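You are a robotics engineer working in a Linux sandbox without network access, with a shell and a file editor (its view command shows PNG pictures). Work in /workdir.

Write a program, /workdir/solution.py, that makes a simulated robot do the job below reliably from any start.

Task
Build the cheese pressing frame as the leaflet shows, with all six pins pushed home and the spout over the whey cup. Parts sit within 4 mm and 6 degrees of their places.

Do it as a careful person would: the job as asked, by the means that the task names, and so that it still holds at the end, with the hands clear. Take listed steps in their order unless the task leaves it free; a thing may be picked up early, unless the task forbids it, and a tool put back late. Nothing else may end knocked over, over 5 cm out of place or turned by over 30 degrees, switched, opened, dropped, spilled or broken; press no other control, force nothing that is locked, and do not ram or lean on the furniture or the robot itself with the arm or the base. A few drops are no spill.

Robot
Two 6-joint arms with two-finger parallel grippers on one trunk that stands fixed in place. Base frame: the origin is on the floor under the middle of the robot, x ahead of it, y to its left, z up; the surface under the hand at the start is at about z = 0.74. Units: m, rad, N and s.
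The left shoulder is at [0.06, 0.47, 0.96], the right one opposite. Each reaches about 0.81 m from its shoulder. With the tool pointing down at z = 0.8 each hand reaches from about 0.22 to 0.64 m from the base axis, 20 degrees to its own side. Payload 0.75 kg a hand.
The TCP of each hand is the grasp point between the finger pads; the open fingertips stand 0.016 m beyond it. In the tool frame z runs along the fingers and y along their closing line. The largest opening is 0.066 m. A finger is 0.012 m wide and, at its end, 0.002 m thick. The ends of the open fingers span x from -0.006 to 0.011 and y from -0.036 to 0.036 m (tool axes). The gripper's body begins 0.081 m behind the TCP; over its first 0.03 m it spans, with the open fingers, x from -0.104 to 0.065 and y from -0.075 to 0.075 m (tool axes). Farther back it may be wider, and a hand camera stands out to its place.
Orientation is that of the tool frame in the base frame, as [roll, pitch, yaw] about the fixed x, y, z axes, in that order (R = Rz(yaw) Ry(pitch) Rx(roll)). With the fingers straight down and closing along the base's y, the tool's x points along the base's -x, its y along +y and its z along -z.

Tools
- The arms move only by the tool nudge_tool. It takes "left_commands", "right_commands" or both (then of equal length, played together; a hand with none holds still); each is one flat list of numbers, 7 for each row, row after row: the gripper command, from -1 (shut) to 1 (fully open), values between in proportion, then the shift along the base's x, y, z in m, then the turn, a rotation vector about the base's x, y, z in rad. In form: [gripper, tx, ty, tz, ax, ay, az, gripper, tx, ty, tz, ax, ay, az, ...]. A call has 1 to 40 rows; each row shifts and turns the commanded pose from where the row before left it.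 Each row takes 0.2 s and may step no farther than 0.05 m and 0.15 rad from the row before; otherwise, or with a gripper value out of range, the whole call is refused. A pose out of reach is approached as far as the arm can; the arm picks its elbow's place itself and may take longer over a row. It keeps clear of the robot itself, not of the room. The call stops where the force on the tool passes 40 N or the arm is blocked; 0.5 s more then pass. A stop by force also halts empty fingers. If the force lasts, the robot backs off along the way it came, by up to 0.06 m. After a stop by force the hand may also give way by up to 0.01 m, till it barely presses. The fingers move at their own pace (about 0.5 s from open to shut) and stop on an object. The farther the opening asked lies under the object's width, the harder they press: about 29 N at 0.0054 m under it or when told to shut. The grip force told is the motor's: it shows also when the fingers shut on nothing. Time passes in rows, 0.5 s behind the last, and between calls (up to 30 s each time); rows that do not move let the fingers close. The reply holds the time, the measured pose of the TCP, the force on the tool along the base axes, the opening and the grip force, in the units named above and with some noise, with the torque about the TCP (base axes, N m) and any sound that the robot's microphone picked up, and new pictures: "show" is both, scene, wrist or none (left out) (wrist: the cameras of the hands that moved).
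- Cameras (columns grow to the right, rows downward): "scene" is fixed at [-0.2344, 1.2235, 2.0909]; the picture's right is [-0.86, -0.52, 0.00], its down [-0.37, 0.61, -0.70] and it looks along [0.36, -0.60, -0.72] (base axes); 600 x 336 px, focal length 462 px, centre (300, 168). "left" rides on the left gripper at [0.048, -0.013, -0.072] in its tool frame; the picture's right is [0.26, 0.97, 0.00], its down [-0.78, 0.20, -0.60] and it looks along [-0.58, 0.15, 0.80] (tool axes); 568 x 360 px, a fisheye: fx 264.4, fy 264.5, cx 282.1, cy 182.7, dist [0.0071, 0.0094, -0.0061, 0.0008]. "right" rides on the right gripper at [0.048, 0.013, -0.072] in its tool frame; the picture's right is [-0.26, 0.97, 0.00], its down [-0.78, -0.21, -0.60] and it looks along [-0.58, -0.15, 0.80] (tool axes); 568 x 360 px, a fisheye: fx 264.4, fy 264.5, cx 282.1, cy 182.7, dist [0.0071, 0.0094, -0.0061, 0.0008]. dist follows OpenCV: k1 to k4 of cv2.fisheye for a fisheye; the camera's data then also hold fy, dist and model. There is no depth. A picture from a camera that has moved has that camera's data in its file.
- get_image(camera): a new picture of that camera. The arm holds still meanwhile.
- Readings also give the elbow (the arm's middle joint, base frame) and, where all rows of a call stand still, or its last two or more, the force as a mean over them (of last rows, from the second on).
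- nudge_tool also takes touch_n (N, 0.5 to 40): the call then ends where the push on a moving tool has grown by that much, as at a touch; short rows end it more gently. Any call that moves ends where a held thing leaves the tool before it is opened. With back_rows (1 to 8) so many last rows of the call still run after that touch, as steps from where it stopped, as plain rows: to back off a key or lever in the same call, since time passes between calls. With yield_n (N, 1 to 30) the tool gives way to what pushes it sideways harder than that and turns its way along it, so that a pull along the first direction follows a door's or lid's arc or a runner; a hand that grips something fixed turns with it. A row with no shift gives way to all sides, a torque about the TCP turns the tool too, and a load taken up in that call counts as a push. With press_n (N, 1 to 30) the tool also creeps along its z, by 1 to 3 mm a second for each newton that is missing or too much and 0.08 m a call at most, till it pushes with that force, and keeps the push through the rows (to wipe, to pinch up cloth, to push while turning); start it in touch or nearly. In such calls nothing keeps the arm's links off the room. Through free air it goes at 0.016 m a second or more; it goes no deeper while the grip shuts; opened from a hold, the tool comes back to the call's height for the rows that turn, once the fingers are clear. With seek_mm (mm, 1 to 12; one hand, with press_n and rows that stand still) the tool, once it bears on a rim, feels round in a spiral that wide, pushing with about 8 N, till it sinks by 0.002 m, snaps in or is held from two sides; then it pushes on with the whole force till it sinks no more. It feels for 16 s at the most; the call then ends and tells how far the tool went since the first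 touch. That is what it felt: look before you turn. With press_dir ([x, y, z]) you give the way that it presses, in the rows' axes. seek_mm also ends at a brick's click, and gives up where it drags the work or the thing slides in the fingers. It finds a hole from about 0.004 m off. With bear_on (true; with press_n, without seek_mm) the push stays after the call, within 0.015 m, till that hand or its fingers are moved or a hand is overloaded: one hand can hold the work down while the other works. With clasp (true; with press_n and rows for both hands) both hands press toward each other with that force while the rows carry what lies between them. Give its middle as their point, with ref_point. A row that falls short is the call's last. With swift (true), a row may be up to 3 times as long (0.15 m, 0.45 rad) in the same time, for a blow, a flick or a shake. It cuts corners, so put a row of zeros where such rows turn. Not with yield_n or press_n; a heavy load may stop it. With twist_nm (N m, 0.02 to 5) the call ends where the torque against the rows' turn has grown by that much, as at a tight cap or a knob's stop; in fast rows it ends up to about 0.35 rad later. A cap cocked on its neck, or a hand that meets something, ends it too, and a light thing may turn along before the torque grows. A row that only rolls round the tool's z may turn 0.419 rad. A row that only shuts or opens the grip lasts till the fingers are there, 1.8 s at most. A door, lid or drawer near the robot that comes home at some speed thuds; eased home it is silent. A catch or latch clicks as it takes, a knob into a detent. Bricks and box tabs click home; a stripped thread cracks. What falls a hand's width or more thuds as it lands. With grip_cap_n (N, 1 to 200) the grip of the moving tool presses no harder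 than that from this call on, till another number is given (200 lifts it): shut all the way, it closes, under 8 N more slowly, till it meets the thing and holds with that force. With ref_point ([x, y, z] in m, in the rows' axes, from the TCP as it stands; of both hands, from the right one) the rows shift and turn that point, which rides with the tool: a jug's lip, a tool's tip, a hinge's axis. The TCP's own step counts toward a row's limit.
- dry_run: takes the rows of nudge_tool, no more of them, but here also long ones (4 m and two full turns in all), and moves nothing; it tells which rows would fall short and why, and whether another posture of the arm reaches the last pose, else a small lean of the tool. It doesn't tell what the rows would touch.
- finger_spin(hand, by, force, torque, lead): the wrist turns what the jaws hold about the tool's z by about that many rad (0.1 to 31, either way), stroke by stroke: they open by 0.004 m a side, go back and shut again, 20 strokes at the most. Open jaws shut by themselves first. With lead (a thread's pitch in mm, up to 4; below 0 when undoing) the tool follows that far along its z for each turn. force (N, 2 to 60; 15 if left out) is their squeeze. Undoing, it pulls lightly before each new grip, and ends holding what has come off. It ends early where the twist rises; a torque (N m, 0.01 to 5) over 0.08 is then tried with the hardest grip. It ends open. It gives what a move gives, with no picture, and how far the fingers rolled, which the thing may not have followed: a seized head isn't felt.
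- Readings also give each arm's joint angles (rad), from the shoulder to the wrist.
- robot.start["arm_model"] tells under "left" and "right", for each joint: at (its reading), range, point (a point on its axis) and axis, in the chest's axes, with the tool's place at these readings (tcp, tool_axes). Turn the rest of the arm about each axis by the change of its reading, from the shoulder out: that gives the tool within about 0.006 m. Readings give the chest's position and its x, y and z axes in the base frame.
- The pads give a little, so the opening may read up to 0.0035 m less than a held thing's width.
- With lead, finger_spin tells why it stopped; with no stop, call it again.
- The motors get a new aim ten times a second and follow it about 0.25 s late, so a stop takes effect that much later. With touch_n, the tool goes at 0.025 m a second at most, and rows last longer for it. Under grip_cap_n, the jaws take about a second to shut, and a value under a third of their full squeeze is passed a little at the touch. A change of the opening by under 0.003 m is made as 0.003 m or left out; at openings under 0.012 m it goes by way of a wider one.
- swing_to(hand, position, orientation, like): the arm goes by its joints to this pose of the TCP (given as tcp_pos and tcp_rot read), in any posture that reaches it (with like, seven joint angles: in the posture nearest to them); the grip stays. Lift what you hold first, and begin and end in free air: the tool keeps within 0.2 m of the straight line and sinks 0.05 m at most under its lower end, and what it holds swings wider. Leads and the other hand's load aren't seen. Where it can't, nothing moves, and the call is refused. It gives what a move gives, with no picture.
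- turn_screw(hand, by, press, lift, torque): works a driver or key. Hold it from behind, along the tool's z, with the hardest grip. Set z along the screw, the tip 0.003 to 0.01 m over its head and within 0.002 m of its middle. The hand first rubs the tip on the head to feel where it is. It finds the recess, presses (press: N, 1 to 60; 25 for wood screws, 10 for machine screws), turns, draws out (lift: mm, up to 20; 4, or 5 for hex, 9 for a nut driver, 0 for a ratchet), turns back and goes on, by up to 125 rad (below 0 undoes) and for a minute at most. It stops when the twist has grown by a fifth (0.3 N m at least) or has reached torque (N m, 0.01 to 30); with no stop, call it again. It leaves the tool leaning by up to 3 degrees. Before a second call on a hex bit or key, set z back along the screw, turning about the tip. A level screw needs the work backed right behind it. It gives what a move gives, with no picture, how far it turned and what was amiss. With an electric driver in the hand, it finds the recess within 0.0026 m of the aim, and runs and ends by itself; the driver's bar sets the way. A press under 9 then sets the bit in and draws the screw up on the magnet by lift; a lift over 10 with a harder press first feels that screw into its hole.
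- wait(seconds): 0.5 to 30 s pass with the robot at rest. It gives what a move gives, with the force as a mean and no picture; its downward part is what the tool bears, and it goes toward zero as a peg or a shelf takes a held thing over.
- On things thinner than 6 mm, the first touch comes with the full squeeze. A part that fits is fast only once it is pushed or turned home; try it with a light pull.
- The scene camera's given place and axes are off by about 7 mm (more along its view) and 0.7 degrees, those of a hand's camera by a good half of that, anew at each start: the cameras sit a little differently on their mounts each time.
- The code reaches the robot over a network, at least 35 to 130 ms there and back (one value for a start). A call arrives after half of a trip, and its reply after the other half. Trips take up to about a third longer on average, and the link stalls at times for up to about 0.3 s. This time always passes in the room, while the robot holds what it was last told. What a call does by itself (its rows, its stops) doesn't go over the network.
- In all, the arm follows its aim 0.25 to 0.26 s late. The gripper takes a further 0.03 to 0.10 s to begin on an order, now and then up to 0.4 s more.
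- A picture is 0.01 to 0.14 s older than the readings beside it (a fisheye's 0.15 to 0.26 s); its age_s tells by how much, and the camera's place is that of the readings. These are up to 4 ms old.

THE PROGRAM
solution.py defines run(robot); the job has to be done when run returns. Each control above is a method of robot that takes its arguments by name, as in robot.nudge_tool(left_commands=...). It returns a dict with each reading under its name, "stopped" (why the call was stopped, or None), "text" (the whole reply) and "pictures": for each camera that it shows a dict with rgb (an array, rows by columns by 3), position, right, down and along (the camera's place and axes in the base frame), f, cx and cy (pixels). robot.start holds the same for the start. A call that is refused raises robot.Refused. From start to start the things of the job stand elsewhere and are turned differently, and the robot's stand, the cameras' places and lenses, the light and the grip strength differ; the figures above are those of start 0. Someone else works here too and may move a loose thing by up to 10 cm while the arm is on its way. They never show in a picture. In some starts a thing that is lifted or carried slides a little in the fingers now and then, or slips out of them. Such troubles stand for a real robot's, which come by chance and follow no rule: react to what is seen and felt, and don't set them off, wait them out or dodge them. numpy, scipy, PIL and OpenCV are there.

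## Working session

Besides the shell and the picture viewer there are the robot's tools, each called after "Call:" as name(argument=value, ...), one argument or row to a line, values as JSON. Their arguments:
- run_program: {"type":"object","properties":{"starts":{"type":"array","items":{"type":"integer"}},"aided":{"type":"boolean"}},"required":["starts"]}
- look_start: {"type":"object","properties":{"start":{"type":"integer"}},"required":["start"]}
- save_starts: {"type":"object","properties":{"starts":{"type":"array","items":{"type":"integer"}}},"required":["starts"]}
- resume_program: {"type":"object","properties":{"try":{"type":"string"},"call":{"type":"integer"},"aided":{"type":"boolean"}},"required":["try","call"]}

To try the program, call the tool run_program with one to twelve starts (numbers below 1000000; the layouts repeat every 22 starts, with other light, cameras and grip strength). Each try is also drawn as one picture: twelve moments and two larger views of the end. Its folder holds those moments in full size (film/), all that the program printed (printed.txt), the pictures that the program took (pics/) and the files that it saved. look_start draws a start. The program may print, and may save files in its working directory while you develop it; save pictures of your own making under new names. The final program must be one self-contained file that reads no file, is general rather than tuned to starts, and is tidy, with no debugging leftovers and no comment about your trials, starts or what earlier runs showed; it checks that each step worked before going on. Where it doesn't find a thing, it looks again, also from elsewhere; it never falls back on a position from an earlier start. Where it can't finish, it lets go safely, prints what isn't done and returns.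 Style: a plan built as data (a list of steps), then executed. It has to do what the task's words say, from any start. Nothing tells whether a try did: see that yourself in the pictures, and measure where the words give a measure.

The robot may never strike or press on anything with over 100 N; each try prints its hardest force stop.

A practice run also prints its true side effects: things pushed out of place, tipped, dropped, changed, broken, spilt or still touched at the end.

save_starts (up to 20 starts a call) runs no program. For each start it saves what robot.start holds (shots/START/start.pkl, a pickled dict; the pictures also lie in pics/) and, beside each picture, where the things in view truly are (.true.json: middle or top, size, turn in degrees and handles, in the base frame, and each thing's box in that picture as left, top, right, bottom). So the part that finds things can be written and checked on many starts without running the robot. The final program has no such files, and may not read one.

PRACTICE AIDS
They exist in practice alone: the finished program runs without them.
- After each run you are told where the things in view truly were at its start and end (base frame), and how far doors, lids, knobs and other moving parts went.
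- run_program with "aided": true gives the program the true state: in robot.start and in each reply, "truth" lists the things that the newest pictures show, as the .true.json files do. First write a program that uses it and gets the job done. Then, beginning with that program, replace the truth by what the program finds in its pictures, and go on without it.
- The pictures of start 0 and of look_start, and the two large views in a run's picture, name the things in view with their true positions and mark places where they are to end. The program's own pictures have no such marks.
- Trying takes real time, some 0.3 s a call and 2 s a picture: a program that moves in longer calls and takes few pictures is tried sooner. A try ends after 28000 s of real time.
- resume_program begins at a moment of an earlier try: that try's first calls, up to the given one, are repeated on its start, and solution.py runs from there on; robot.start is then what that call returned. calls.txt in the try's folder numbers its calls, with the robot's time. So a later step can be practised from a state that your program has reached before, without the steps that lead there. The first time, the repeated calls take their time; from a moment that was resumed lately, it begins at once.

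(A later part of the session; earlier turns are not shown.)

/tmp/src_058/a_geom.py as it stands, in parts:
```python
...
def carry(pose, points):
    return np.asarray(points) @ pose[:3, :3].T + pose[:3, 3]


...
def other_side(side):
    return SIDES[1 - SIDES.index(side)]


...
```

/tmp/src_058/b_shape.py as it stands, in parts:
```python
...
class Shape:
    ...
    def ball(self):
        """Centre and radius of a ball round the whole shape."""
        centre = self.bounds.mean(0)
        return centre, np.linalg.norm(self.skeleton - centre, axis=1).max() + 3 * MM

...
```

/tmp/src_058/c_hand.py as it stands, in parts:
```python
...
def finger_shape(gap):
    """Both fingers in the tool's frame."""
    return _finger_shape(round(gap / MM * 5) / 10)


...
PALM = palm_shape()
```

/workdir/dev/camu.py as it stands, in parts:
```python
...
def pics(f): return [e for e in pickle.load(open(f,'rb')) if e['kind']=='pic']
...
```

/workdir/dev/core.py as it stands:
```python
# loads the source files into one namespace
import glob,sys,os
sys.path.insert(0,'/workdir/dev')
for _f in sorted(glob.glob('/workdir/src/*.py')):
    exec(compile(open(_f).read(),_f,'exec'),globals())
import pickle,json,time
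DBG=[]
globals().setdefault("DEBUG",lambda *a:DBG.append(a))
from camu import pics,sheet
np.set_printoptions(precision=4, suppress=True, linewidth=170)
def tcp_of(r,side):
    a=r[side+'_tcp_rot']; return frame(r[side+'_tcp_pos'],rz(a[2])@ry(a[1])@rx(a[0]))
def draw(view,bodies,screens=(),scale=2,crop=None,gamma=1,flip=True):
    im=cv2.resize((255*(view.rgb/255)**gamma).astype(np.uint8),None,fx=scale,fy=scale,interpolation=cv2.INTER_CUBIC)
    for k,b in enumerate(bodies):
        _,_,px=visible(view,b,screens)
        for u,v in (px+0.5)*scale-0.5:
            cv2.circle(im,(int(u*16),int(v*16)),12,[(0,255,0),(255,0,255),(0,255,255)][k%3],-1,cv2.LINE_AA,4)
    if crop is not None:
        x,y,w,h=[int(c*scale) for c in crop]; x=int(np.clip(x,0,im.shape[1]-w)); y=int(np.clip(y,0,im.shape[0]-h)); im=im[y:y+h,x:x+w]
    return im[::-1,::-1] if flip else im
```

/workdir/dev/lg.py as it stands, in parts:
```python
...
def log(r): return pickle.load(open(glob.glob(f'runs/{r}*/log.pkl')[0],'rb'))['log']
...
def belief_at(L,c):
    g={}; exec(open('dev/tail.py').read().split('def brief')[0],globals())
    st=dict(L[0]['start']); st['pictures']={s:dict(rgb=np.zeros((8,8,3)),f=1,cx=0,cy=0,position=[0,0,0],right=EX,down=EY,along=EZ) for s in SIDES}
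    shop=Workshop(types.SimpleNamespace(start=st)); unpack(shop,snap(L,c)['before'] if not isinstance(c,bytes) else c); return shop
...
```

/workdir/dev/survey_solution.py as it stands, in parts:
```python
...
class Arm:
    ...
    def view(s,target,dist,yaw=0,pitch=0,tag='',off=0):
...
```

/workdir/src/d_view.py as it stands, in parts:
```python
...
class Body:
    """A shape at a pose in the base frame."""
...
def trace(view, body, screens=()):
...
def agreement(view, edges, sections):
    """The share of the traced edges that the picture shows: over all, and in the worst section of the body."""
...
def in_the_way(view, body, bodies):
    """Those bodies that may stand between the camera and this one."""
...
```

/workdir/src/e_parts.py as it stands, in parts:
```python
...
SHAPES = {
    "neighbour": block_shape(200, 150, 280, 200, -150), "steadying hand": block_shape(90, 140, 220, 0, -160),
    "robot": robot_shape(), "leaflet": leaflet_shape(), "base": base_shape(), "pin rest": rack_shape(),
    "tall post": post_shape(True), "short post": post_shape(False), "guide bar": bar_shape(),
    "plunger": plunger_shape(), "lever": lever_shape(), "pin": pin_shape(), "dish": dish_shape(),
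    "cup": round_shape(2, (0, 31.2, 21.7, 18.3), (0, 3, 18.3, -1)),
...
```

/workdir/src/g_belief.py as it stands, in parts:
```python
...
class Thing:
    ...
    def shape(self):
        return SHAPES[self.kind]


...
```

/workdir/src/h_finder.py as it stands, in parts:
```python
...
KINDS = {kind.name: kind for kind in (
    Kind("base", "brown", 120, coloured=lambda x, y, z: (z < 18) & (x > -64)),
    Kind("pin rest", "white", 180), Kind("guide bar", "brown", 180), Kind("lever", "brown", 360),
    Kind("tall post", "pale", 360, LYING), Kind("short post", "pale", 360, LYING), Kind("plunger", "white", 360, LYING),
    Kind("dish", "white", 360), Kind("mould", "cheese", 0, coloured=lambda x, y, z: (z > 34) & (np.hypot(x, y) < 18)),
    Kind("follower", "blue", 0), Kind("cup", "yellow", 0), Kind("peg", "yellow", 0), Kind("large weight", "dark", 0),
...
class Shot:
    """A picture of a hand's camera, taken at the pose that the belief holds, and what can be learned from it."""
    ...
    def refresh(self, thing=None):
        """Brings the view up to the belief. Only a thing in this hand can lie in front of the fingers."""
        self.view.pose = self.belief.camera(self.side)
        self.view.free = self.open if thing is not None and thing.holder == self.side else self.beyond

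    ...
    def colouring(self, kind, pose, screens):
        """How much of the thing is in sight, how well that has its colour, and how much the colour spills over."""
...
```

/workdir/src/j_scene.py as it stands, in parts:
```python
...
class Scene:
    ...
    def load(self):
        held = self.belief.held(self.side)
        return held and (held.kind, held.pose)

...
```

```bash
cd /workdir && cat src/j_scene.py src/e_parts.py; nproc; free -g | head -2; du -sh runs; df -h /workdir | tail -1
```

```text
# ---------------------------------------------------------------- collisions and routes

def skin(shape, spacing):
    """Points about the spacing apart on the surface of a shape, its corners among them."""
    low, high = shape.bounds
    points = np.random.default_rng(0).uniform(low - 2 * MM, high + 2 * MM, (20000, 3))
    for _ in range(2):
        depth = shape.distance(points)
        slope = np.column_stack([shape.distance(points + 1e-5 * axis) - depth for axis in np.eye(3)])
        points = points - unit(slope) * depth[:, None]
    points = np.vstack([shape.skeleton, points[np.abs(shape.distance(points)) < 0.3 * MM]])
    chosen, apart = [], np.full(len(points), np.inf)
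    while apart.max() > 0.75 * spacing:
        chosen.append(np.argmax(apart))
        apart = np.minimum(apart, np.linalg.norm(points - points[chosen[-1]], axis=1))
    return points[chosen]


@functools.cache
def part_skin(kind):
    return skin(SHAPES[kind], 12 * MM)


@functools.cache
def hand_skin():
    """Points on the hand with its fingers shut, the way each one moves as they open, and the room each one needs."""
    tips = [(x, sign * y, 16) for x in (-1.6, 3.2, 8.1) for y in (0.01, 2.5) for sign in (1, -1)]
    fine, coarse, palm = skin(finger_shape(0.001), 6 * MM), skin(finger_shape(0.001), 13 * MM), skin(PALM, 22 * MM)
    fingers = np.vstack([fine[fine[:, 2] > -0.012], coarse[coarse[:, 2] <= -0.012]])
    fingers[:, 1] -= 0.5 * MM * np.sign(fingers[:, 1])
    fingers = np.vstack([np.array(tips) * MM, fingers])
    points = np.vstack([fingers, palm])
    opening = np.concatenate([np.sign(fingers[:, 1]) / 2, np.zeros(len(palm))])[:, None] * EY
    return points, opening, np.interp(-points[:, 2], [-0.012, 0.04, 0.08, 0.2], np.array([0.8, 3, 6, 12]) * MM)


def arm_bodies(belief, side):
    """One arm and its hand, as obstacles."""
    limb = belief.limbs[side]
    _, elbow, wrist = limb.chain.links(limb.joints + limb.offsets)
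    links = Shape(20)
    links.tube(limb.chain.shoulder / MM, elbow[0] / MM, 60)
    links.tube(elbow[0] / MM, wrist[0] / MM, 48)
    return [Body(links, np.eye(4))] + belief.hand_bodies(side)


class Scene:
    """The obstacles for one arm, as the belief has them now. Alone, it counts on the other arm making way if that can."""

    FAR = 30 * MM

    def __init__(self, belief, side, without=(), alone=False, ghosts=()):
        self.belief, self.side, self.limb = belief, side, belief.limbs[side]
        self.things = {thing: Body(thing.shape, belief.pose(thing)) for thing in belief.things
                       if not thing.lost and thing.holder != side and thing not in without}
        self.fixtures = [*belief.table.fixtures, *belief.table.beyond, *ghosts, Body(SHAPES["robot"], frame(self.limb.chain.shoulder))]
        self.other = [] if alone and belief.held(other_side(side)) in (None, *without) else arm_bodies(belief, other_side(side))

    def distances(self, points, bodies):
        """For rows of points the distance of each to the nearest body, if that is near."""
        flat = np.ascontiguousarray(points.reshape(-1, 3).T)
        best, low, high = np.full(flat.shape[1], 1.0), flat.min(1), flat.max(1)
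        for body in bodies:
            middle = carry(body.pose, body.shape.ball[0])
            half = np.abs(body.pose[:3, :3]) @ (body.shape.bounds[1] - body.shape.ball[0]) + 2.5 * self.FAR
            if (middle + half > low).all() and (middle - half < high).all():
                near = np.flatnonzero((np.abs(flat - middle[:, None]) < half[:, None]).all(0))
                own = body.pose[:3, :3].T @ (flat[:, near] - body.pose[:3, 3:])
                best[near] = np.minimum(best[near], body.shape.distance(own.T))
        return best.reshape(points.shape[:-1])

    def room(self, joints, gap, load=None):
        """The room to spare, up to FAR, at true joint angles: from the table, and from everything else.

        The load is a kind of part and its pose in the tool's frame.
        """
        tools, elbows, wrists = self.limb.chain.links(joints)
        points, opening, needs = hand_skin()
        hand = points + opening * np.reshape(gap, (-1, 1, 1))
        hand = hand @ tools[:, :3, :3].transpose(0, 2, 1) + tools[:, None, :3, 3]
        fore = wrists[:, None] + np.linspace(0, 1, 8)[:, None] * (elbows - wrists)[:, None]
        bodies = list(self.things.values())
        points, needs = np.concatenate([hand, fore], 1), np.concatenate([needs, np.full(8, 55 * MM)])
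        table = (points[..., 2] - TABLE - needs).min(1)
        rest = (self.distances(points, bodies + self.fixtures) - needs).min(1)
        if self.other:
            rest = np.minimum(rest, (self.distances(points[:, ::-2], self.other) - needs[::-2]).min(1) - 15 * MM)
        if load:
            poses = tools @ load[1]
            points = part_skin(load[0]) @ poses[:, :3, :3].transpose(0, 2, 1) + poses[:, None, :3, 3]
            rest = np.minimum(rest, self.distances(points, bodies + self.fixtures + self.other).min(1))
            table = np.minimum(table, points[..., 2].min(1) - TABLE)
        return np.minimum(table, self.FAR), np.minimum(rest, self.FAR)

    def load(self):
        held = self.belief.held(self.side)
        return held and (held.kind, held.pose)

    def way_out(self, gap):
        """The pose to which the hand gets most freely by a short straight move, or None. Half of the ways lie between the jaws."""
        tool = self.limb.tool()
        ways = self.belief.rng.normal(0.6 * (EZ - tool[:3, 2]), 1, (160, 3))
        ways[::2] -= np.outer(ways[::2] @ tool[:3, 1], tool[:3, 1])
        poses = np.array([[shifted(tool, length * MM * way) for length in (5, 12, 22, 35, 50)] for way in unit(ways)])
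        strain, joints = strains(self.limb, poses)
        room = np.minimum(*self.room(joints.reshape(-1, 6), gap, self.load())).reshape(strain.shape)
        merit = np.where(np.isfinite(strain[:, 1:]).all(1), room.clip(max=3 * MM).sum(1) + 0.2 * room[:, -1], -np.inf)
        return poses[merit.argmax(), -1] if np.isfinite(merit.max()) else None

    def route(self, goal, gap):
        """Waypoints (true joint angles) of a free way from where the arm is to the goal, or None.

        Edges between drawn nodes are checked as the search comes upon them, and cost the more the tighter they are.
        """
        chain, rng, held, load = self.limb.chain, self.belief.rng, self.belief.held(self.side), self.load()
        ends = np.array([self.limb.joints + self.limb.offsets, goal])
        tools = chain.links(ends)[0]
        end_room = np.minimum(*self.room(ends, gap, load))

        def toll(joints):
            poses, room = chain.links(joints)[0], np.minimum(*self.room(joints, gap, load))
            wanted = np.min([np.linalg.norm(poses[:, :3, 3] - tool[:3, 3], axis=1) / 4 + 0.025 * np.abs(joints - end).max(1)
                             + there - 2 * MM for tool, end, there in zip(tools, ends, end_room)], axis=0).clip(max=22 * MM)
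            tipped = (poses @ held.pose)[:, 2, 2] < 0.6 if held and held.kind in ("cup", "dish", "mould") else False
            return np.where((room < np.minimum(wanted, 4 * MM)) | tipped, np.inf, 0.003 * (np.maximum(wanted - room, 0) / MM) ** 2)

        def detour(joints, wide):
            """A node near these joint angles that is clear of everything, if there is one."""
            pose = chain.pose(joints)
            poses = np.repeat(pose[None], 24, 0)
            inward = unit((chain.shoulder - pose[:3, 3]) * (1, 1, 0))
            shifts = rng.uniform(0, wide, (24, 1)) * EZ + rng.uniform(0, wide, (24, 1)) ** 2 / wide * inward + rng.normal(0, wide / 8, (24, 3))
            poses[:, :3, 3] += shifts
            drawn = chain.solve(poses)
            drawn[:, 3:] = np.where(rng.random((24, 1)) < 0.5, joints[3:], drawn[:, 3:])
            costs = np.linalg.norm(shifts, axis=1) + 0.03 * chain.strain(drawn) + toll(drawn) + 10 * (self.FAR - np.minimum(*self.room(drawn, gap, load)))
            return drawn[np.argsort(costs)[:min(np.isfinite(costs).sum(), 1)]]

        def ways_out(end, tool):
            """Nodes to which the hand gets from an end most freely, and some high above it."""
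            shifts = np.vstack([0.05 * EZ, 0.12 * EZ, -0.06 * tool[:3, 2], 0.07 * unit(rng.normal(0.9 * EZ, 1, (24, 3)))])
            drawn = chain.solve(np.array([shifted(tool, shift) for shift in shifts]))
            lines = end + np.array([0.15, 0.3, 0.5, 0.75, 1])[:, None, None] * (drawn - end)
            costs = toll(lines.reshape(-1, 6)).reshape(5, -1).sum(0) + 0.01 * chain.strain(drawn) + 0.02 * (np.arange(len(drawn)) > 2)
            return np.vstack([drawn[np.argsort(costs)[:3]], end + np.outer([0.3, 0.55], [0, -1, 0, 0, 0.5, 0])])

        raised = np.vstack([ways_out(end, tool) for end, tool in zip(ends, tools)])
        nodes, tolls, best = np.vstack([ends, raised[np.isfinite(chain.strain(raised) + toll(raised))]]), {}, None
        for turn_count in range(240):
            lengths = np.linalg.norm((nodes[:, None] - nodes) * (0.5, 0.5, 0.4, 0.15, 0.2, 0.12), axis=2)
            costs = lengths + 0.03 + 0.02 * turn_count * lengths ** 2
            for (i, j), paid in tolls.items():
                costs[i, j] = costs[j, i] = lengths[i, j] + 0.03 + paid
            previous = dijkstra(costs, indices=1, return_predecessors=True)[1]
            if previous[0] < 0:
                nodes = np.vstack([nodes, detour(nodes[rng.integers(len(nodes), size=2)].mean(0), 0.3)])
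                continue
            path = [0]
            while path[-1] != 1:
                path.append(previous[path[-1]])
            edges = [tuple(sorted(edge)) for edge in zip(path, path[1:])]
            unknown = [edge for edge in edges if edge not in tolls]
            if not unknown:
                best = nodes[path]
                if sum(tolls[edge] for edge in edges) < 0.02 + 0.005 * turn_count:
                    break
            i, j = max(unknown, key=lengths.__getitem__) if unknown else max(edges, key=tolls.get)
            line = np.linspace(nodes[i], nodes[j], int(lengths[i, j] / 0.014) + 2)
            paid = toll(line)
            tolls[i, j] = paid.max()
            if paid.max() > 0.02 and (np.isfinite(paid.max()) or turn_count % 4 == 3):
                nodes = np.vstack([nodes, detour(line[rng.choice(np.flatnonzero(paid == paid.max()))], 0.12 + 0.002 * turn_count)])
        return best


# ---------------------------------------------------------------- the parts, each in its frame as assembled

def holes(shape, half, z, radius=4.2, y=0.0):
    for sign in (1, -1):
        shape.circle((sign * half, y, z), EX, radius)


def fork(shape, half, z0, z1, hole):
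    for sign in (1, -1):
        shape.box((half - 6.05) / 2, half, z0, z1, x=sign * (half + 6.05) / 2)
    holes(shape, half, hole)


def base_shape():
    shape = Shape(3)
    shape.box(64.5, 119.5, 0, 20)
    for y in (85, -85):
        shape.prism((16.5, 16.5, 20, 0, y), (16.5, 16.5, 56, 0, y))
        shape.square(13.3, 13.3, 56, y=y)
        holes(shape, 16.5, 42, 4.5, y)
        for sign in (1, -1):
            shape.solid(1.6, 16.5, 20, 56, sign * 14.9, y)
            shape.solid(16.5, 1.6, 20, 56, 0, y + sign * 14.9)
            shape.circle((sign * 50, y / 85 * 105, 21), EZ, 7.8)
            shape.disc(20, 25.5, 5, x=sign * 50, y=y / 85 * 105, ends=(False, False), sides=False)
    shape.disc(20, 26, 54.1, 51.3, sides=False)
    shape.box(31.5, 30, 0, 3, x=-95.8)
    shape.disc(3, 9, 24.3, 22.4, x=-96.7, sides=False)
    return shape


def post_shape(tall):
    shape = Shape()
    for x, y, _ in shape.square(12.3, 12.3, 0.2):
        shape.line((x, y, 0), (x * 1.05, y * 1.05, 12))
        shape.line((x * 1.05, y * 1.05, 12), (x * 1.05, y * 1.05, 114.8))
    shape.square(12.9, 12.9, 114.8)
    shape.solid(12.3, 12.3, 0, 12)
    shape.solid(12.9, 12.9, 12, 114.8)
    holes(shape, 12.9, 22)
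    holes(shape, 10.6, 142.2)
    shape.box(10.6, 10.6, 114.8, 168.5 if tall else 151.6)
    if tall:
        fork(shape, 10.6, 168.5, 194.6, 180.6)
    else:
        shape.square(10.1, 10.1, 154.8)
        shape.solid(10.1, 10.1, 151, 154.8)
    return shape


def bar_shape():
    shape = Shape()
    shape.prism((18.9, 109.6, 0.2), (18.9, 109.6, 17.6))
    start = -109.6
    for y, half in ((-85, 11.5), (0, 10.45), (85, 11.5)):
        shape.prism((half, half, 0.2, 0, y), (half, half, 17.6, 0, y))
        for sign in (1, -1):
            shape.solid((18.9 - half) / 2, half + 1, 0.2, 17.6, sign * (18.9 + half) / 2, y)
        shape.solid(18.9, (y - half - start) / 2, 0.2, 17.6, y=(y - half + start) / 2)
        start = y + half
    shape.solid(18.9, (109.6 - start) / 2, 0.2, 17.6, y=(109.6 + start) / 2)
    return shape


def plunger_shape():
    shape = Shape()
    shape.box(9.4, 9.4, 0.1, 93)
    fork(shape, 9.7, 93, 118.8, 104)
    return shape


def lever_shape():
    shape = Shape()
    shape.box(5.4, 117.4, 0, 20.6, y=-17.6)
    shape.disc(0, 20.6, 16, 5.4, y=-150.2)
    for y in (0, 85):
        holes(shape, 5.4, 10.8, y=y)
    return shape


def pin_shape():
    shape = Shape(1.5)
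    shape.tube((-19.4, 0, 0), (0, 0, 0), 7.9)
    shape.tube((-21.9, 0, 0), (-19.4, 0, 0), 5.4, ends=(True, False), sides=False)
    shape.tube((0, 0, 0), (36.5, 0, 0), 3.05, ends=(False, True))
    shape.outline((36.5, 0, 0), (40, 0, 0), 3.05, 1.4)
    shape.tube((36.5, 0, 0), (40, 0, 0), 1.4, ends=(False, True), sides=False)
    return shape


def dish_shape():
    shape = Shape(3)
    shape.disc(0, 19.4, 50, 46.4, ends=(False, True))
    shape.circle((0, 0, 0), EZ, 50)
    shape.disc(0, 4, 47, ends=(False, False), sides=False)
    shape.disc(4, 8.2, 41.2, 39.3, ends=(False, True), sides=False)
    for y in (7.7, -7.7):
        shape.line((-47, y, 28), (-86, y, 28))
        shape.line((-50, y, 20), (-86, y, 20))
        shape.line((-86, y, 20), (-86, y, 28))
        shape.solid(19.5, 0.8, 20, 28, -66.5, y * 0.9)
    shape.line((-86, -7.7, 21), (-86, 7.7, 21))
    shape.solid(19.5, 7.7, 20, 22, -66.5)
    return shape


def round_shape(spacing, *discs):
    """Stacked discs (bottom, top, radius, bore); a negative bore marks a filling, of which only the top shows."""
    shape = Shape(spacing)
    for z0, z1, radius, bore in discs:
        shape.disc(z0, z1, radius, max(bore, 0), ends=(bore >= 0, True), sides=bore >= 0)
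    return shape


def rack_shape():
    shape = Shape(3)
    shape.box(34.8, 148, 0, 4)
    shape.disc(4, 24, 12, 6, y=-131.2, ends=(False, True))
    for y in 134.2 - 43.3 * np.arange(6):
        for x, half_y, top in ((22.2, 7, 27), (-7, 7, 27), (-26, 3, 16)):
            shape.solid(2.5, half_y, 4, top, x, y)
    return shape


def leaflet_shape():
    shape = Shape(6)
    corners = [(0, 210, 3), (0, -210, 3), (148, -210, 260), (148, 210, 260)]
    for k in range(4):
        shape.line(corners[k - 1], corners[k])
    shape.hull([(x + 1, y, z) for x, y, z in corners] + [(185, 210, 0), (185, -210, 0)])
    return shape


def robot_shape():
    """What an arm keeps clear of, seen from its shoulder: its pillar, and the beam that carries both arms."""
    shape = Shape(50)
    shape.disc(-220, 40, 95)
    shape.box(102, 125, -300, -50)
    shape.box(128, 1000, -300, -117)
    return shape


def block_shape(half_x, half_y, top, x, y):
    shape = Shape(20)
    shape.box(half_x, half_y, 0, top, x=x, y=y)
    return shape


SHAPES = {
    "neighbour": block_shape(200, 150, 280, 200, -150), "steadying hand": block_shape(90, 140, 220, 0, -160),
    "robot": robot_shape(), "leaflet": leaflet_shape(), "base": base_shape(), "pin rest": rack_shape(),
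    "tall post": post_shape(True), "short post": post_shape(False), "guide bar": bar_shape(),
    "plunger": plunger_shape(), "lever": lever_shape(), "pin": pin_shape(), "dish": dish_shape(),
    "cup": round_shape(2, (0, 31.2, 21.7, 18.3), (0, 3, 18.3, -1)),
    "mould": round_shape(3, (0, 59.9, 38.1, 34.3), (0, 41.9, 34.3, -1)),
    "follower": round_shape(2, (0, 7.2, 33.4, 0), (7.2, 30, 15.7, 0)),
    "peg": round_shape(1.5, (0, 15.2, 5.1, 0), (15.2, 19, 14.8, 0), (19, 80.5, 5.2, 0)),
    "large weight": round_shape(2, (0, 16, 27, 6.2)), "middling weight": round_shape(2, (0, 16, 22, 6.2)),
    "small weight": round_shape(2, (0, 16, 17, 6.2)),
}
FIXED = ("base", "pin rest")
2
               total        used        free      shared  buff/cache   available
Mem:               3           0           3           0           0           3
4.6G	runs
/dev/vda        252G  6.2G   75G   8% /
```

```bash
cd /workdir/dev && cat > fitstat.py <<'E'
from lg import *
rows=[]
for r in sys.argv[2:]:
    L=log(r); pics={e['call']:e for e in L if e['kind']=='get_image'}
    for s in L:
        if s['kind']!='snap' or s['before'] is None: continue
        shop=belief_at(L[:1],s['before']); b=shop.belief
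        p=dict(pics[s['call']]['pic']); p['rgb']=cv2.imdecode(p['rgb'],1)
        if not any(t.holder or t.fitted for t in b.things): continue
        known=b.known()
        if len(known)!=len(s['things']) or any(t.kind!=x[0] for t,x in zip(known,s['things'])): continue
        shot=Shot(b,s['side'],p)
        H={side:[Body(finger_shape(g),t),Body(PALM,t)] for side,(t,g) in s['tools'].items()}
        B=[Body(SHAPES[k],pose) for k,pose,_,_ in s['things']]
        for t,body,(k,pose,shown,holder) in zip(known,B,s['things']):
            if shown is None or not (t.holder or t.fitted): continue
            if t.fitted and (s['call']%3 and r!='068_start49'): continue
            shot.refresh(t); shot.view.pose=s['camera']
            screens=[x for x in B if x is not body]+H[other_side(s['side'])]+(H[s['side']][:1] if holder==s['side'] else [])+b.table.fixtures
            e=trace(shot.view,body,in_the_way(shot.view,body,screens))
            if e.weights.sum()<4: continue
            a,w=agreement(shot.view,e,body.shape.sections); whole,fill,spill=shot.colouring(KINDS[k],pose,screens)
            rows.append((r,s['call'],k,'own' if holder==s['side'] else 'other' if holder else 'fitted',shown,a,w,e.weights.sum(),whole,fill,np.linalg.norm(carry(pose,body.shape.ball[0])-s['camera'][:3,3])))
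pickle.dump(rows,open(f'dev/fitstat{sys.argv[1]}.pkl','wb'))
E
(timeout 560 python fitstat.py A 068_start49 068_start69 067_start66 066_start104 065_start63 &
timeout 560 python fitstat.py B 068_start51 067_start111 067_start57 065_start62 064_start70; wait) 2>&1 | tail -5; python - <<'E'
import pickle,numpy as np,collections
R=sum((pickle.load(open(f'/workdir/dev/fitstat{x}.pkl','rb')) for x in 'AB'),[])
G=collections.defaultdict(list)
for r in R:
    if r[0]!='068_start49' and r[4]: G[r[3],r[2]].append(r[5:])
np.set_printoptions(precision=2,suppress=True,linewidth=200)
for k in sorted(G):
    a=np.array(G[k]); print(k,len(a),'agr',np.percentile(a[:,0],[0,5,50]),'weak',np.percentile(a[:,1],[0,5,50]),'fill',np.percentile(a[:,4],[0,5,50]),'whole',np.percentile(a[:,3],[5,50]))
for r in R:
    if r[0]=='068_start49' and r[1]<135: print(r[1:5],np.array(r[5:]))
E
```

```text
('fitted', 'cup') 210 agr [0.6  0.71 0.83] weak [0.47 0.64 0.8 ] fill [0.   0.18 0.42] whole [0.2  0.82]
('fitted', 'dish') 276 agr [0.58 0.69 0.83] weak [0.29 0.56 0.77] fill [0.   0.   0.44] whole [0.  0.2]
('fitted', 'follower') 110 agr [0.52 0.58 0.71] weak [0.46 0.51 0.67] fill [0.   0.   0.36] whole [0.01 0.5 ]
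('fitted', 'guide bar') 221 agr [0.56 0.65 0.79] weak [0.33 0.44 0.64] fill [0.   0.28 0.69] whole [0.07 0.35]
('fitted', 'large weight') 43 agr [0.6  0.69 0.82] weak [0.53 0.57 0.78] fill [0.   0.   0.75] whole [0.   0.57]
('fitted', 'lever') 109 agr [0.51 0.65 0.83] weak [0.25 0.43 0.67] fill [0.   0.25 0.64] whole [0.05 0.55]
('fitted', 'middling weight') 22 agr [0.58 0.58 0.69] weak [0.5  0.53 0.64] fill [0.02 0.28 0.83] whole [0.24 0.78]
('fitted', 'mould') 246 agr [0.5  0.75 0.88] weak [0.35 0.66 0.85] fill [0. 0. 0.] whole [0. 0.]
('fitted', 'peg') 39 agr [0.56 0.59 0.76] weak [0.38 0.48 0.67] fill [0.02 0.05 0.3 ] whole [0.12 0.47]
('fitted', 'pin') 609 agr [0.48 0.57 0.71] weak [0.41 0.52 0.68] fill [0.   0.2  0.55] whole [0.2 1. ]
('fitted', 'plunger') 138 agr [0.56 0.61 0.76] weak [0.31 0.47 0.64] fill [0.   0.   0.11] whole [0.03 0.28]
('fitted', 'short post') 259 agr [0.52 0.63 0.78] weak [0.46 0.53 0.71] fill [0.   0.   0.27] whole [0.02 0.29]
('fitted', 'small weight') 15 agr [0.62 0.63 0.76] weak [0.51 0.57 0.68] fill [0.74 0.75 0.82] whole [0.79 0.82]
('fitted', 'tall post') 231 agr [0.52 0.59 0.75] weak [0.33 0.48 0.65] fill [0.   0.   0.11] whole [0.   0.31]
('other', 'lever') 61 agr [0.71 0.77 0.9 ] weak [0.5  0.55 0.81] fill [0.02 0.1  0.39] whole [0.07 0.42]
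('own', 'cup') 55 agr [0.66 0.69 0.78] weak [0.59 0.63 0.74] fill [0.13 0.15 0.27] whole [1. 1.]
('own', 'dish') 70 agr [0.71 0.74 0.84] weak [0.36 0.56 0.74] fill [0.22 0.26 0.55] whole [0.55 0.62]
('own', 'follower') 47 agr [0.53 0.57 0.72] weak [0.35 0.49 0.67] fill [0.04 0.1  0.72] whole [0.8 0.9]
('own', 'guide bar') 87 agr [0.67 0.81 0.85] weak [0.45 0.67 0.77] fill [0.49 0.52 0.74] whole [0.61 0.67]
('own', 'large weight') 49 agr [0.8  0.81 0.84] weak [0.74 0.76 0.81] fill [0.07 0.58 0.85] whole [0.72 1.  ]
('own', 'lever') 121 agr [0.61 0.71 0.77] weak [0.35 0.44 0.65] fill [0.12 0.19 0.6 ] whole [0.3 0.4]
('own', 'middling weight') 45 agr [0.64 0.65 0.8 ] weak [0.54 0.62 0.76] fill [0.12 0.42 0.76] whole [0.85 1.  ]
('own', 'mould') 57 agr [0.61 0.63 0.76] weak [0.47 0.57 0.65] fill [0.05 0.09 0.67] whole [0.53 0.95]
('own', 'peg') 45 agr [0.72 0.74 0.81] weak [0.57 0.61 0.73] fill [0.19 0.21 0.33] whole [0.82 0.93]
('own', 'pin') 201 agr [0.53 0.58 0.65] weak [0.35 0.51 0.62] fill [0.01 0.09 0.19] whole [1. 1.]
('own', 'plunger') 45 agr [0.67 0.7  0.75] weak [0.41 0.53 0.68] fill [0.15 0.17 0.34] whole [0.76 1.  ]
('own', 'short post') 46 agr [0.64 0.67 0.72] weak [0.45 0.56 0.64] fill [0.08 0.13 0.29] whole [0.9  0.97]
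('own', 'small weight') 45 agr [0.5  0.59 0.76] weak [0.39 0.51 0.71] fill [0.19 0.44 0.66] whole [0.79 1.  ]
('own', 'tall post') 53 agr [0.68 0.7  0.74] weak [0.49 0.5  0.63] fill [0.13 0.19 0.41] whole [0.54 0.59]
(52, 'short post', 'own', True) [  0.75   0.64 187.31   0.91   0.55   0.11]
(55, 'short post', 'own', False) [  0.26   0.15 187.49   0.91   0.29   0.11]
(57, 'short post', 'own', True) [  0.5    0.38 211.14   0.95   0.24   0.11]
(64, 'short post', 'own', True) [  0.49   0.38 221.78   0.95   0.25   0.11]
(68, 'short post', 'own', False) [  0.37   0.06 214.02   0.95   0.27   0.11]
(71, 'short post', 'fitted', False) [  0.27   0.12 208.67   0.95   0.     0.16]
(74, 'short post', 'fitted', False) [  0.35   0.25 136.95   0.95   0.     0.23]
(78, 'short post', 'fitted', True) [ 0.9   0.87 47.32  1.    0.01  0.28]
(98, 'short post', 'fitted', False) [  0.3    0.2  195.84   0.95   0.     0.16]
(101, 'short post', 'fitted', False) [  0.25   0.14 170.72   0.94   0.01   0.12]
(112, 'short post', 'fitted', False) [  0.23   0.14 174.38   0.95   0.12   0.16]
(126, 'short post', 'fitted', False) [  0.27   0.21 131.55   0.86   0.06   0.24]
(132, 'short post', 'fitted', True) [ 0.6   0.6  22.5   0.5   0.    0.14]
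(134, 'short post', 'fitted', False) [  0.38   0.29 175.07   0.9    0.1    0.21]
```

```bash
cd /workdir/dev && python - <<'E'
from lg import *
for r,c in (('046_start89',284),('050_start50',541),('063_start82',328),('065_start62',290),('067_start66',318)):
    L=log(r); print(r)
    for e in L:
        if e['kind']=='nudge_tool' and c-4<=e['call']<=c:
            x=e['r']; s=next(k for k in e['kw'] if k.endswith('_commands'))[:-9]
            print('  ',e['call'],len(e['kw'][s+'_commands'])//7,x.get('clock'),x[s+'_tcp_pos'],x[s+'_finger_gap'],(x['stopped'] or '')[:30], [l for l in x.get('text','').split('\n') if 'thud' in l or 'sound' in l])
E
cd ..; python dev/lg.py 068_start49 74 76 78 82 s=1.1 c=2
```

```text
046_start89
   280 2 662.0 [0.6005, -0.1524, 0.7609] 0.0232  []
   281 3 663.4 [0.601, -0.1527, 0.7611] 0.0024  []
   282 7 665.4 [0.6, -0.153, 0.7846] 0.0024  []
   284 40 668.7 [0.6086, -0.169, 0.8114] 0.0 stopped in row 9 (right hand): []
050_start50
   537 4 1097.3 [0.3686, 0.5608, 0.7711] 0.039  []
   538 3 1098.5 [0.3696, 0.5575, 0.7663] 0.039  []
   539 3 1099.6 [0.3699, 0.5543, 0.7615] 0.039  []
   540 3 1101.0 [0.3699, 0.554, 0.7613] 0.0196  []
   541 7 1103.4 [0.3694, 0.5532, 0.7863] 0.0 stopped in row 7 (left hand):  []
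063_start82
   324 3 754.4 [0.6536, -0.3133, 0.7993] 0.0239  []
   325 3 756.2 [0.6546, -0.313, 0.7992] 0.0034  []
   326 7 758.2 [0.6543, -0.3137, 0.8206] 0.0034  []
   328 14 760.8 [0.6105, -0.2338, 0.8656] 0.0 stopped in row 6 (right hand): []
065_start62
   286 4 615.7 [0.5071, -0.0678, 0.7771] 0.0234  []
   287 3 616.9 [0.5064, -0.0686, 0.7668] 0.0234  []
   288 2 617.9 [0.5088, -0.0665, 0.7652] 0.0234  []
   289 3 619.3 [0.5092, -0.066, 0.765] 0.0022  []
   290 7 621.9 [0.5087, -0.0657, 0.7925] 0.0 stopped in row 7 (right hand): []
067_start66
   314 3 655.5 [0.3862, -0.117, 0.7635] 0.0243  []
   315 3 656.9 [0.3856, -0.1174, 0.7634] 0.0027  []
   316 7 658.8 [0.3859, -0.1171, 0.7864] 0.0027  []
   318 40 661.0 [0.3877, -0.1175, 0.8388] 0.0 stopped in row 4 (left hand):  []
```

View /workdir/v/a.png

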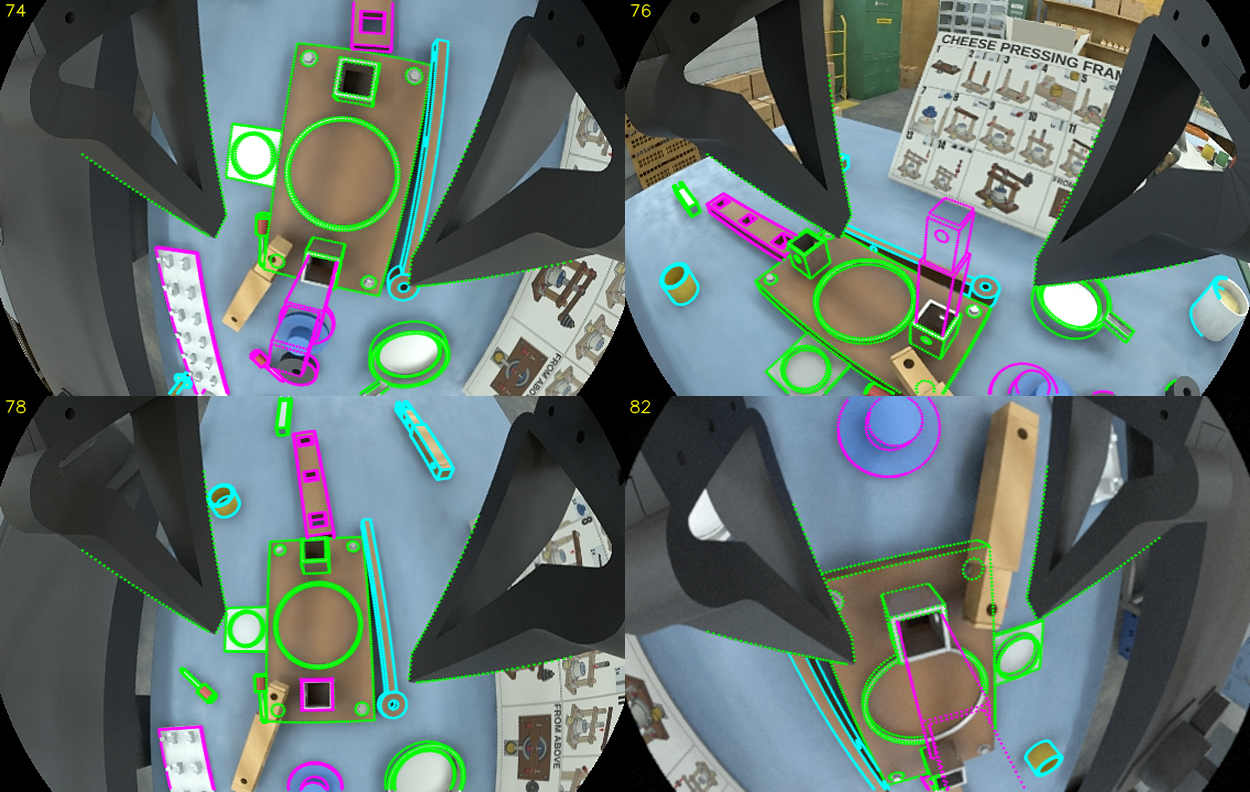

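```bash
cd /workdir && cp -r src src_068 && grep -h -E "^[0-9]+ review  ?off|review -> False" runs/0[56]*/trace.txt | wc -l; for f in runs/0[56]*/trace.txt; do awk -v f=$f '/==== STEP/{s=$0} /RECHECK/{s="recheck"} /^[0-9]+ +review +(-> (None|False) )?off/{print f, s, $0}' $f; done | cut -c1-150 | head -20; sed -n 1,30p src/a_geom.py; grep -n "def \|^class " src/a_geom.py src/b_shape.py | cut -c1-110; grep -n "resting\|\.doubt(\|TOPPLED\|lay_pins\|usable_grips" src/*.py | cut -c1-150
```

```text
0
runs/050_start50/trace.txt recheck 926 review  -> None off[-1.   0.  -0.1] rot[-0.  -2.5  0. ] h1.0
runs/051_start60/trace.txt 369 ==== STEP guide bar call 369 496 review  -> False off[ 1.6  0.1 -0.8] rot[ 0.5 -0.4  1.1] h-0.8
runs/051_start60/trace.txt 496 ==== STEP right bar pin call 496 621 review  -> False off[-5.3 -0.1 -0.1] rot[ 0.  -2.5 -0. ] h5.4
runs/051_start60/trace.txt 496 ==== STEP right bar pin call 496 710 review  -> False off[-1.  -0.  -0.1] rot[ 0.  -2.5  0. ] h1.0
runs/051_start90/trace.txt recheck 982 review  -> None off[-1.  -0.  -0.1] rot[ 0.  -2.5  0. ] h1.0
runs/051_start90/trace.txt recheck 996 review  -> None off[-1.  -0.  -0.1] rot[ 0.  -2.5  0. ] h1.0
runs/065_start62/trace.txt recheck 953 review  -> None off[-1.  -0.  -0.1] rot[ 0.  -2.5 -0. ] h1.0
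runs/065_start63/trace.txt recheck 1123 review  -> None off[-1.  -0.  -0.1] rot[ 0.  -2.5  0. ] h1.0
runs/065_start63/trace.txt recheck 1138 review  -> None off[-1.  -0.  -0.1] rot[ 0.  -2.5  0. ] h1.0
"""Builds the cheese pressing frame with two arms, guided by the hand cameras.

The parts are known as shapes (edges and solids). Their edges are fitted to the pictures, which tells
where a part lies, where the hand truly is, and how a part sits in the fingers. The job is a list of
steps; for each one a planner picks an arm and a grip, and passes the part over the table to the other
arm where one grip cannot do both the picking and the fitting.
"""
import collections
import contextlib
import functools
import itertools
from dataclasses import dataclass, field, replace

import cv2
import numpy as np
from scipy.sparse.csgraph import dijkstra
from scipy.spatial import ConvexHull, cKDTree

MM = 1e-3
DEG = np.pi / 180
EX, EY, EZ = np.eye(3)
SIDES = ("left", "right")
TABLE = 0.74


# ---------------------------------------------------------------- frames

def unit(v):
    v = np.asarray(v, float)
    return v / (np.linalg.norm(v, axis=-1, keepdims=True) + 1e-12)
src/a_geom.py:28:def unit(v):
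src/a_geom.py:33:def turn(vector):
src/a_geom.py:38:def turn_of(matrix):
src/a_geom.py:47:def turns(axis, angles):
src/a_geom.py:60:def frame(position=(0, 0, 0), rotation=np.eye(3)):
src/a_geom.py:66:def inverse(pose):
src/a_geom.py:70:def carry(pose, points):
src/a_geom.py:74:def shifted(pose, by):
src/a_geom.py:78:def backed(tool, by):
src/a_geom.py:82:def nudged(pose, step):
src/a_geom.py:87:def step_to(start, goal):
src/a_geom.py:92:def spread(shift, angle, axes=np.eye(3)):
src/a_geom.py:100:def leverage(origin, point):
src/a_geom.py:107:def both(rotation):
src/a_geom.py:112:def across(axis):
src/a_geom.py:118:def other_side(side):
src/a_geom.py:122:def heading(vector):
src/a_geom.py:126:def wrap(angle):
src/b_shape.py:5:class Shape:
src/b_shape.py:8:    def __init__(self, spacing=2.0):
src/b_shape.py:13:    def _add(self, points, tangents):
src/b_shape.py:17:    def _stations(self, length):
src/b_shape.py:21:    def line(self, a, b):
src/b_shape.py:25:    def square(self, half_x, half_y, z, x=0.0, y=0.0):
src/b_shape.py:31:    def prism(self, low, high):
src/b_shape.py:36:    def circle(self, centre, axis, radius):
src/b_shape.py:41:    def solid(self, half_x, half_y, z0, z1, x=0.0, y=0.0):
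src/b_shape.py:46:    def hull(self, corners):
src/b_shape.py:50:    def box(self, half_x, half_y, z0, z1, x=0.0, y=0.0):
src/b_shape.py:54:    def outline(self, a, b, radius_a, radius_b):
src/b_shape.py:60:    def tube(self, a, b, radius, bore=0.0, ends=(True, True), sides=True):
src/b_shape.py:71:    def disc(self, z0, z1, radius, bore=0.0, x=0.0, y=0.0, **options):
src/b_shape.py:74:    def edges(self, eye):
src/b_shape.py:88:    def skeleton(self):
src/b_shape.py:94:    def bounds(self):
src/b_shape.py:98:    def ball(self):
src/b_shape.py:104:    def sections(self):
src/b_shape.py:111:    def hides(self, eye, points, margin=-0.25 * MM):
src/b_shape.py:141:    def distance(self, points):
src/b_shape.py:158:def farthest(shape, start, end):
src/g_belief.py:233:    def lay_pins(self):
src/h_finder.py:37:        self.resting = frame([-middle[0], -middle[1], -turned[:, 2].min()], rotation)
src/h_finder.py:40:        return frame([x, y, TABLE], rz(yaw)) @ self.resting
src/h_finder.py:45:        eye = carry(inverse(self.resting), [0.01, 0.02, 3.0])
src/h_finder.py:47:        keep = ~self.shape.hides(eye, points + self.resting[2, :3] * 0.6 * MM)
src/h_finder.py:48:        points, tangents = carry(self.resting, points), tangents @ self.resting[:3, :3].T
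src/h_finder.py:74:TOPPLED = Kind("peg", "yellow", 360, ry(8.9 * DEG) @ LYING)
src/h_finder.py:112:        (points, headings), core = kind.stencil, carry(kind.resting, kind.core[:16])
src/h_finder.py:233:        found = fit(self.view, belief.hand_bodies(self.side)[0], belief.doubt(slopes), [], belief.rng)
src/h_finder.py:251:        prior = belief.doubt(belief.slopes(thing) - belief.camera_slopes(self.side, pose[:3, 3]))
src/h_finder.py:253:        slacks = [np.zeros((6, 6))] + ([slack] * 2 if slack is not None else [kind.doubt(4 * MM)] * loose)
src/h_finder.py:284:            camera = belief.doubt(belief.camera_slopes(self.side, pose[:3, 3]))
src/h_finder.py:285:            found = fit(self.view, Body(kind.shape, pose), camera + kind.doubt(30 * MM), screens, belief.rng,
src/h_finder.py:286:                        camera + kind.doubt(2.5 * MM))
src/h_finder.py:296:        kinds = [kind for kind in (*KINDS.values(), TOPPLED) if kind.name in names and belief.missing(kind.name)]
src/h_finder.py:306:                thing = belief.add(name, one.start, one.kind.doubt(30 * MM))
src/k_planner.py:46:def usable_grips(kind):
src/k_planner.py:130:    poses = poses @ kind.resting
src/k_planner.py:155:    return [grip for grip in usable_grips("lever") if abs(grip.tool[2, 1]) < 0.01 and carry(grip.tool, hand_skin()[0])[:, 1].max(
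src/k_planner.py:180:        return {side: holds(scene, self.kind, berth, list(among.get(side, ())) if among else usable_grips(self.kind), taking)
src/k_planner.py:205:        grips = {side: usable_grips(self.kind) + list(self.picks.get(side, ())) * bool(self.thing.holder) for side in SIDES}
src/k_planner.py:226:        now = beyond(carry(self.belief.pose(self.thing) @ inverse(KINDS[self.kind].resting), np.zeros(3)))
src/n_lookout.py:53:        belief.lay_pins()
src/n_lookout.py:102:            self.belief.loosen(pin, KINDS["pin"].doubt(4 * MM))
src/o_fitter.py:74:            self.let_go(thing, KINDS[thing.kind].doubt(4 * MM), pick.gap)
src/o_fitter.py:140:        self.let_go(thing, KINDS[thing.kind].doubt(2 * MM) + spread(1 * MM, 1 * DEG))
```

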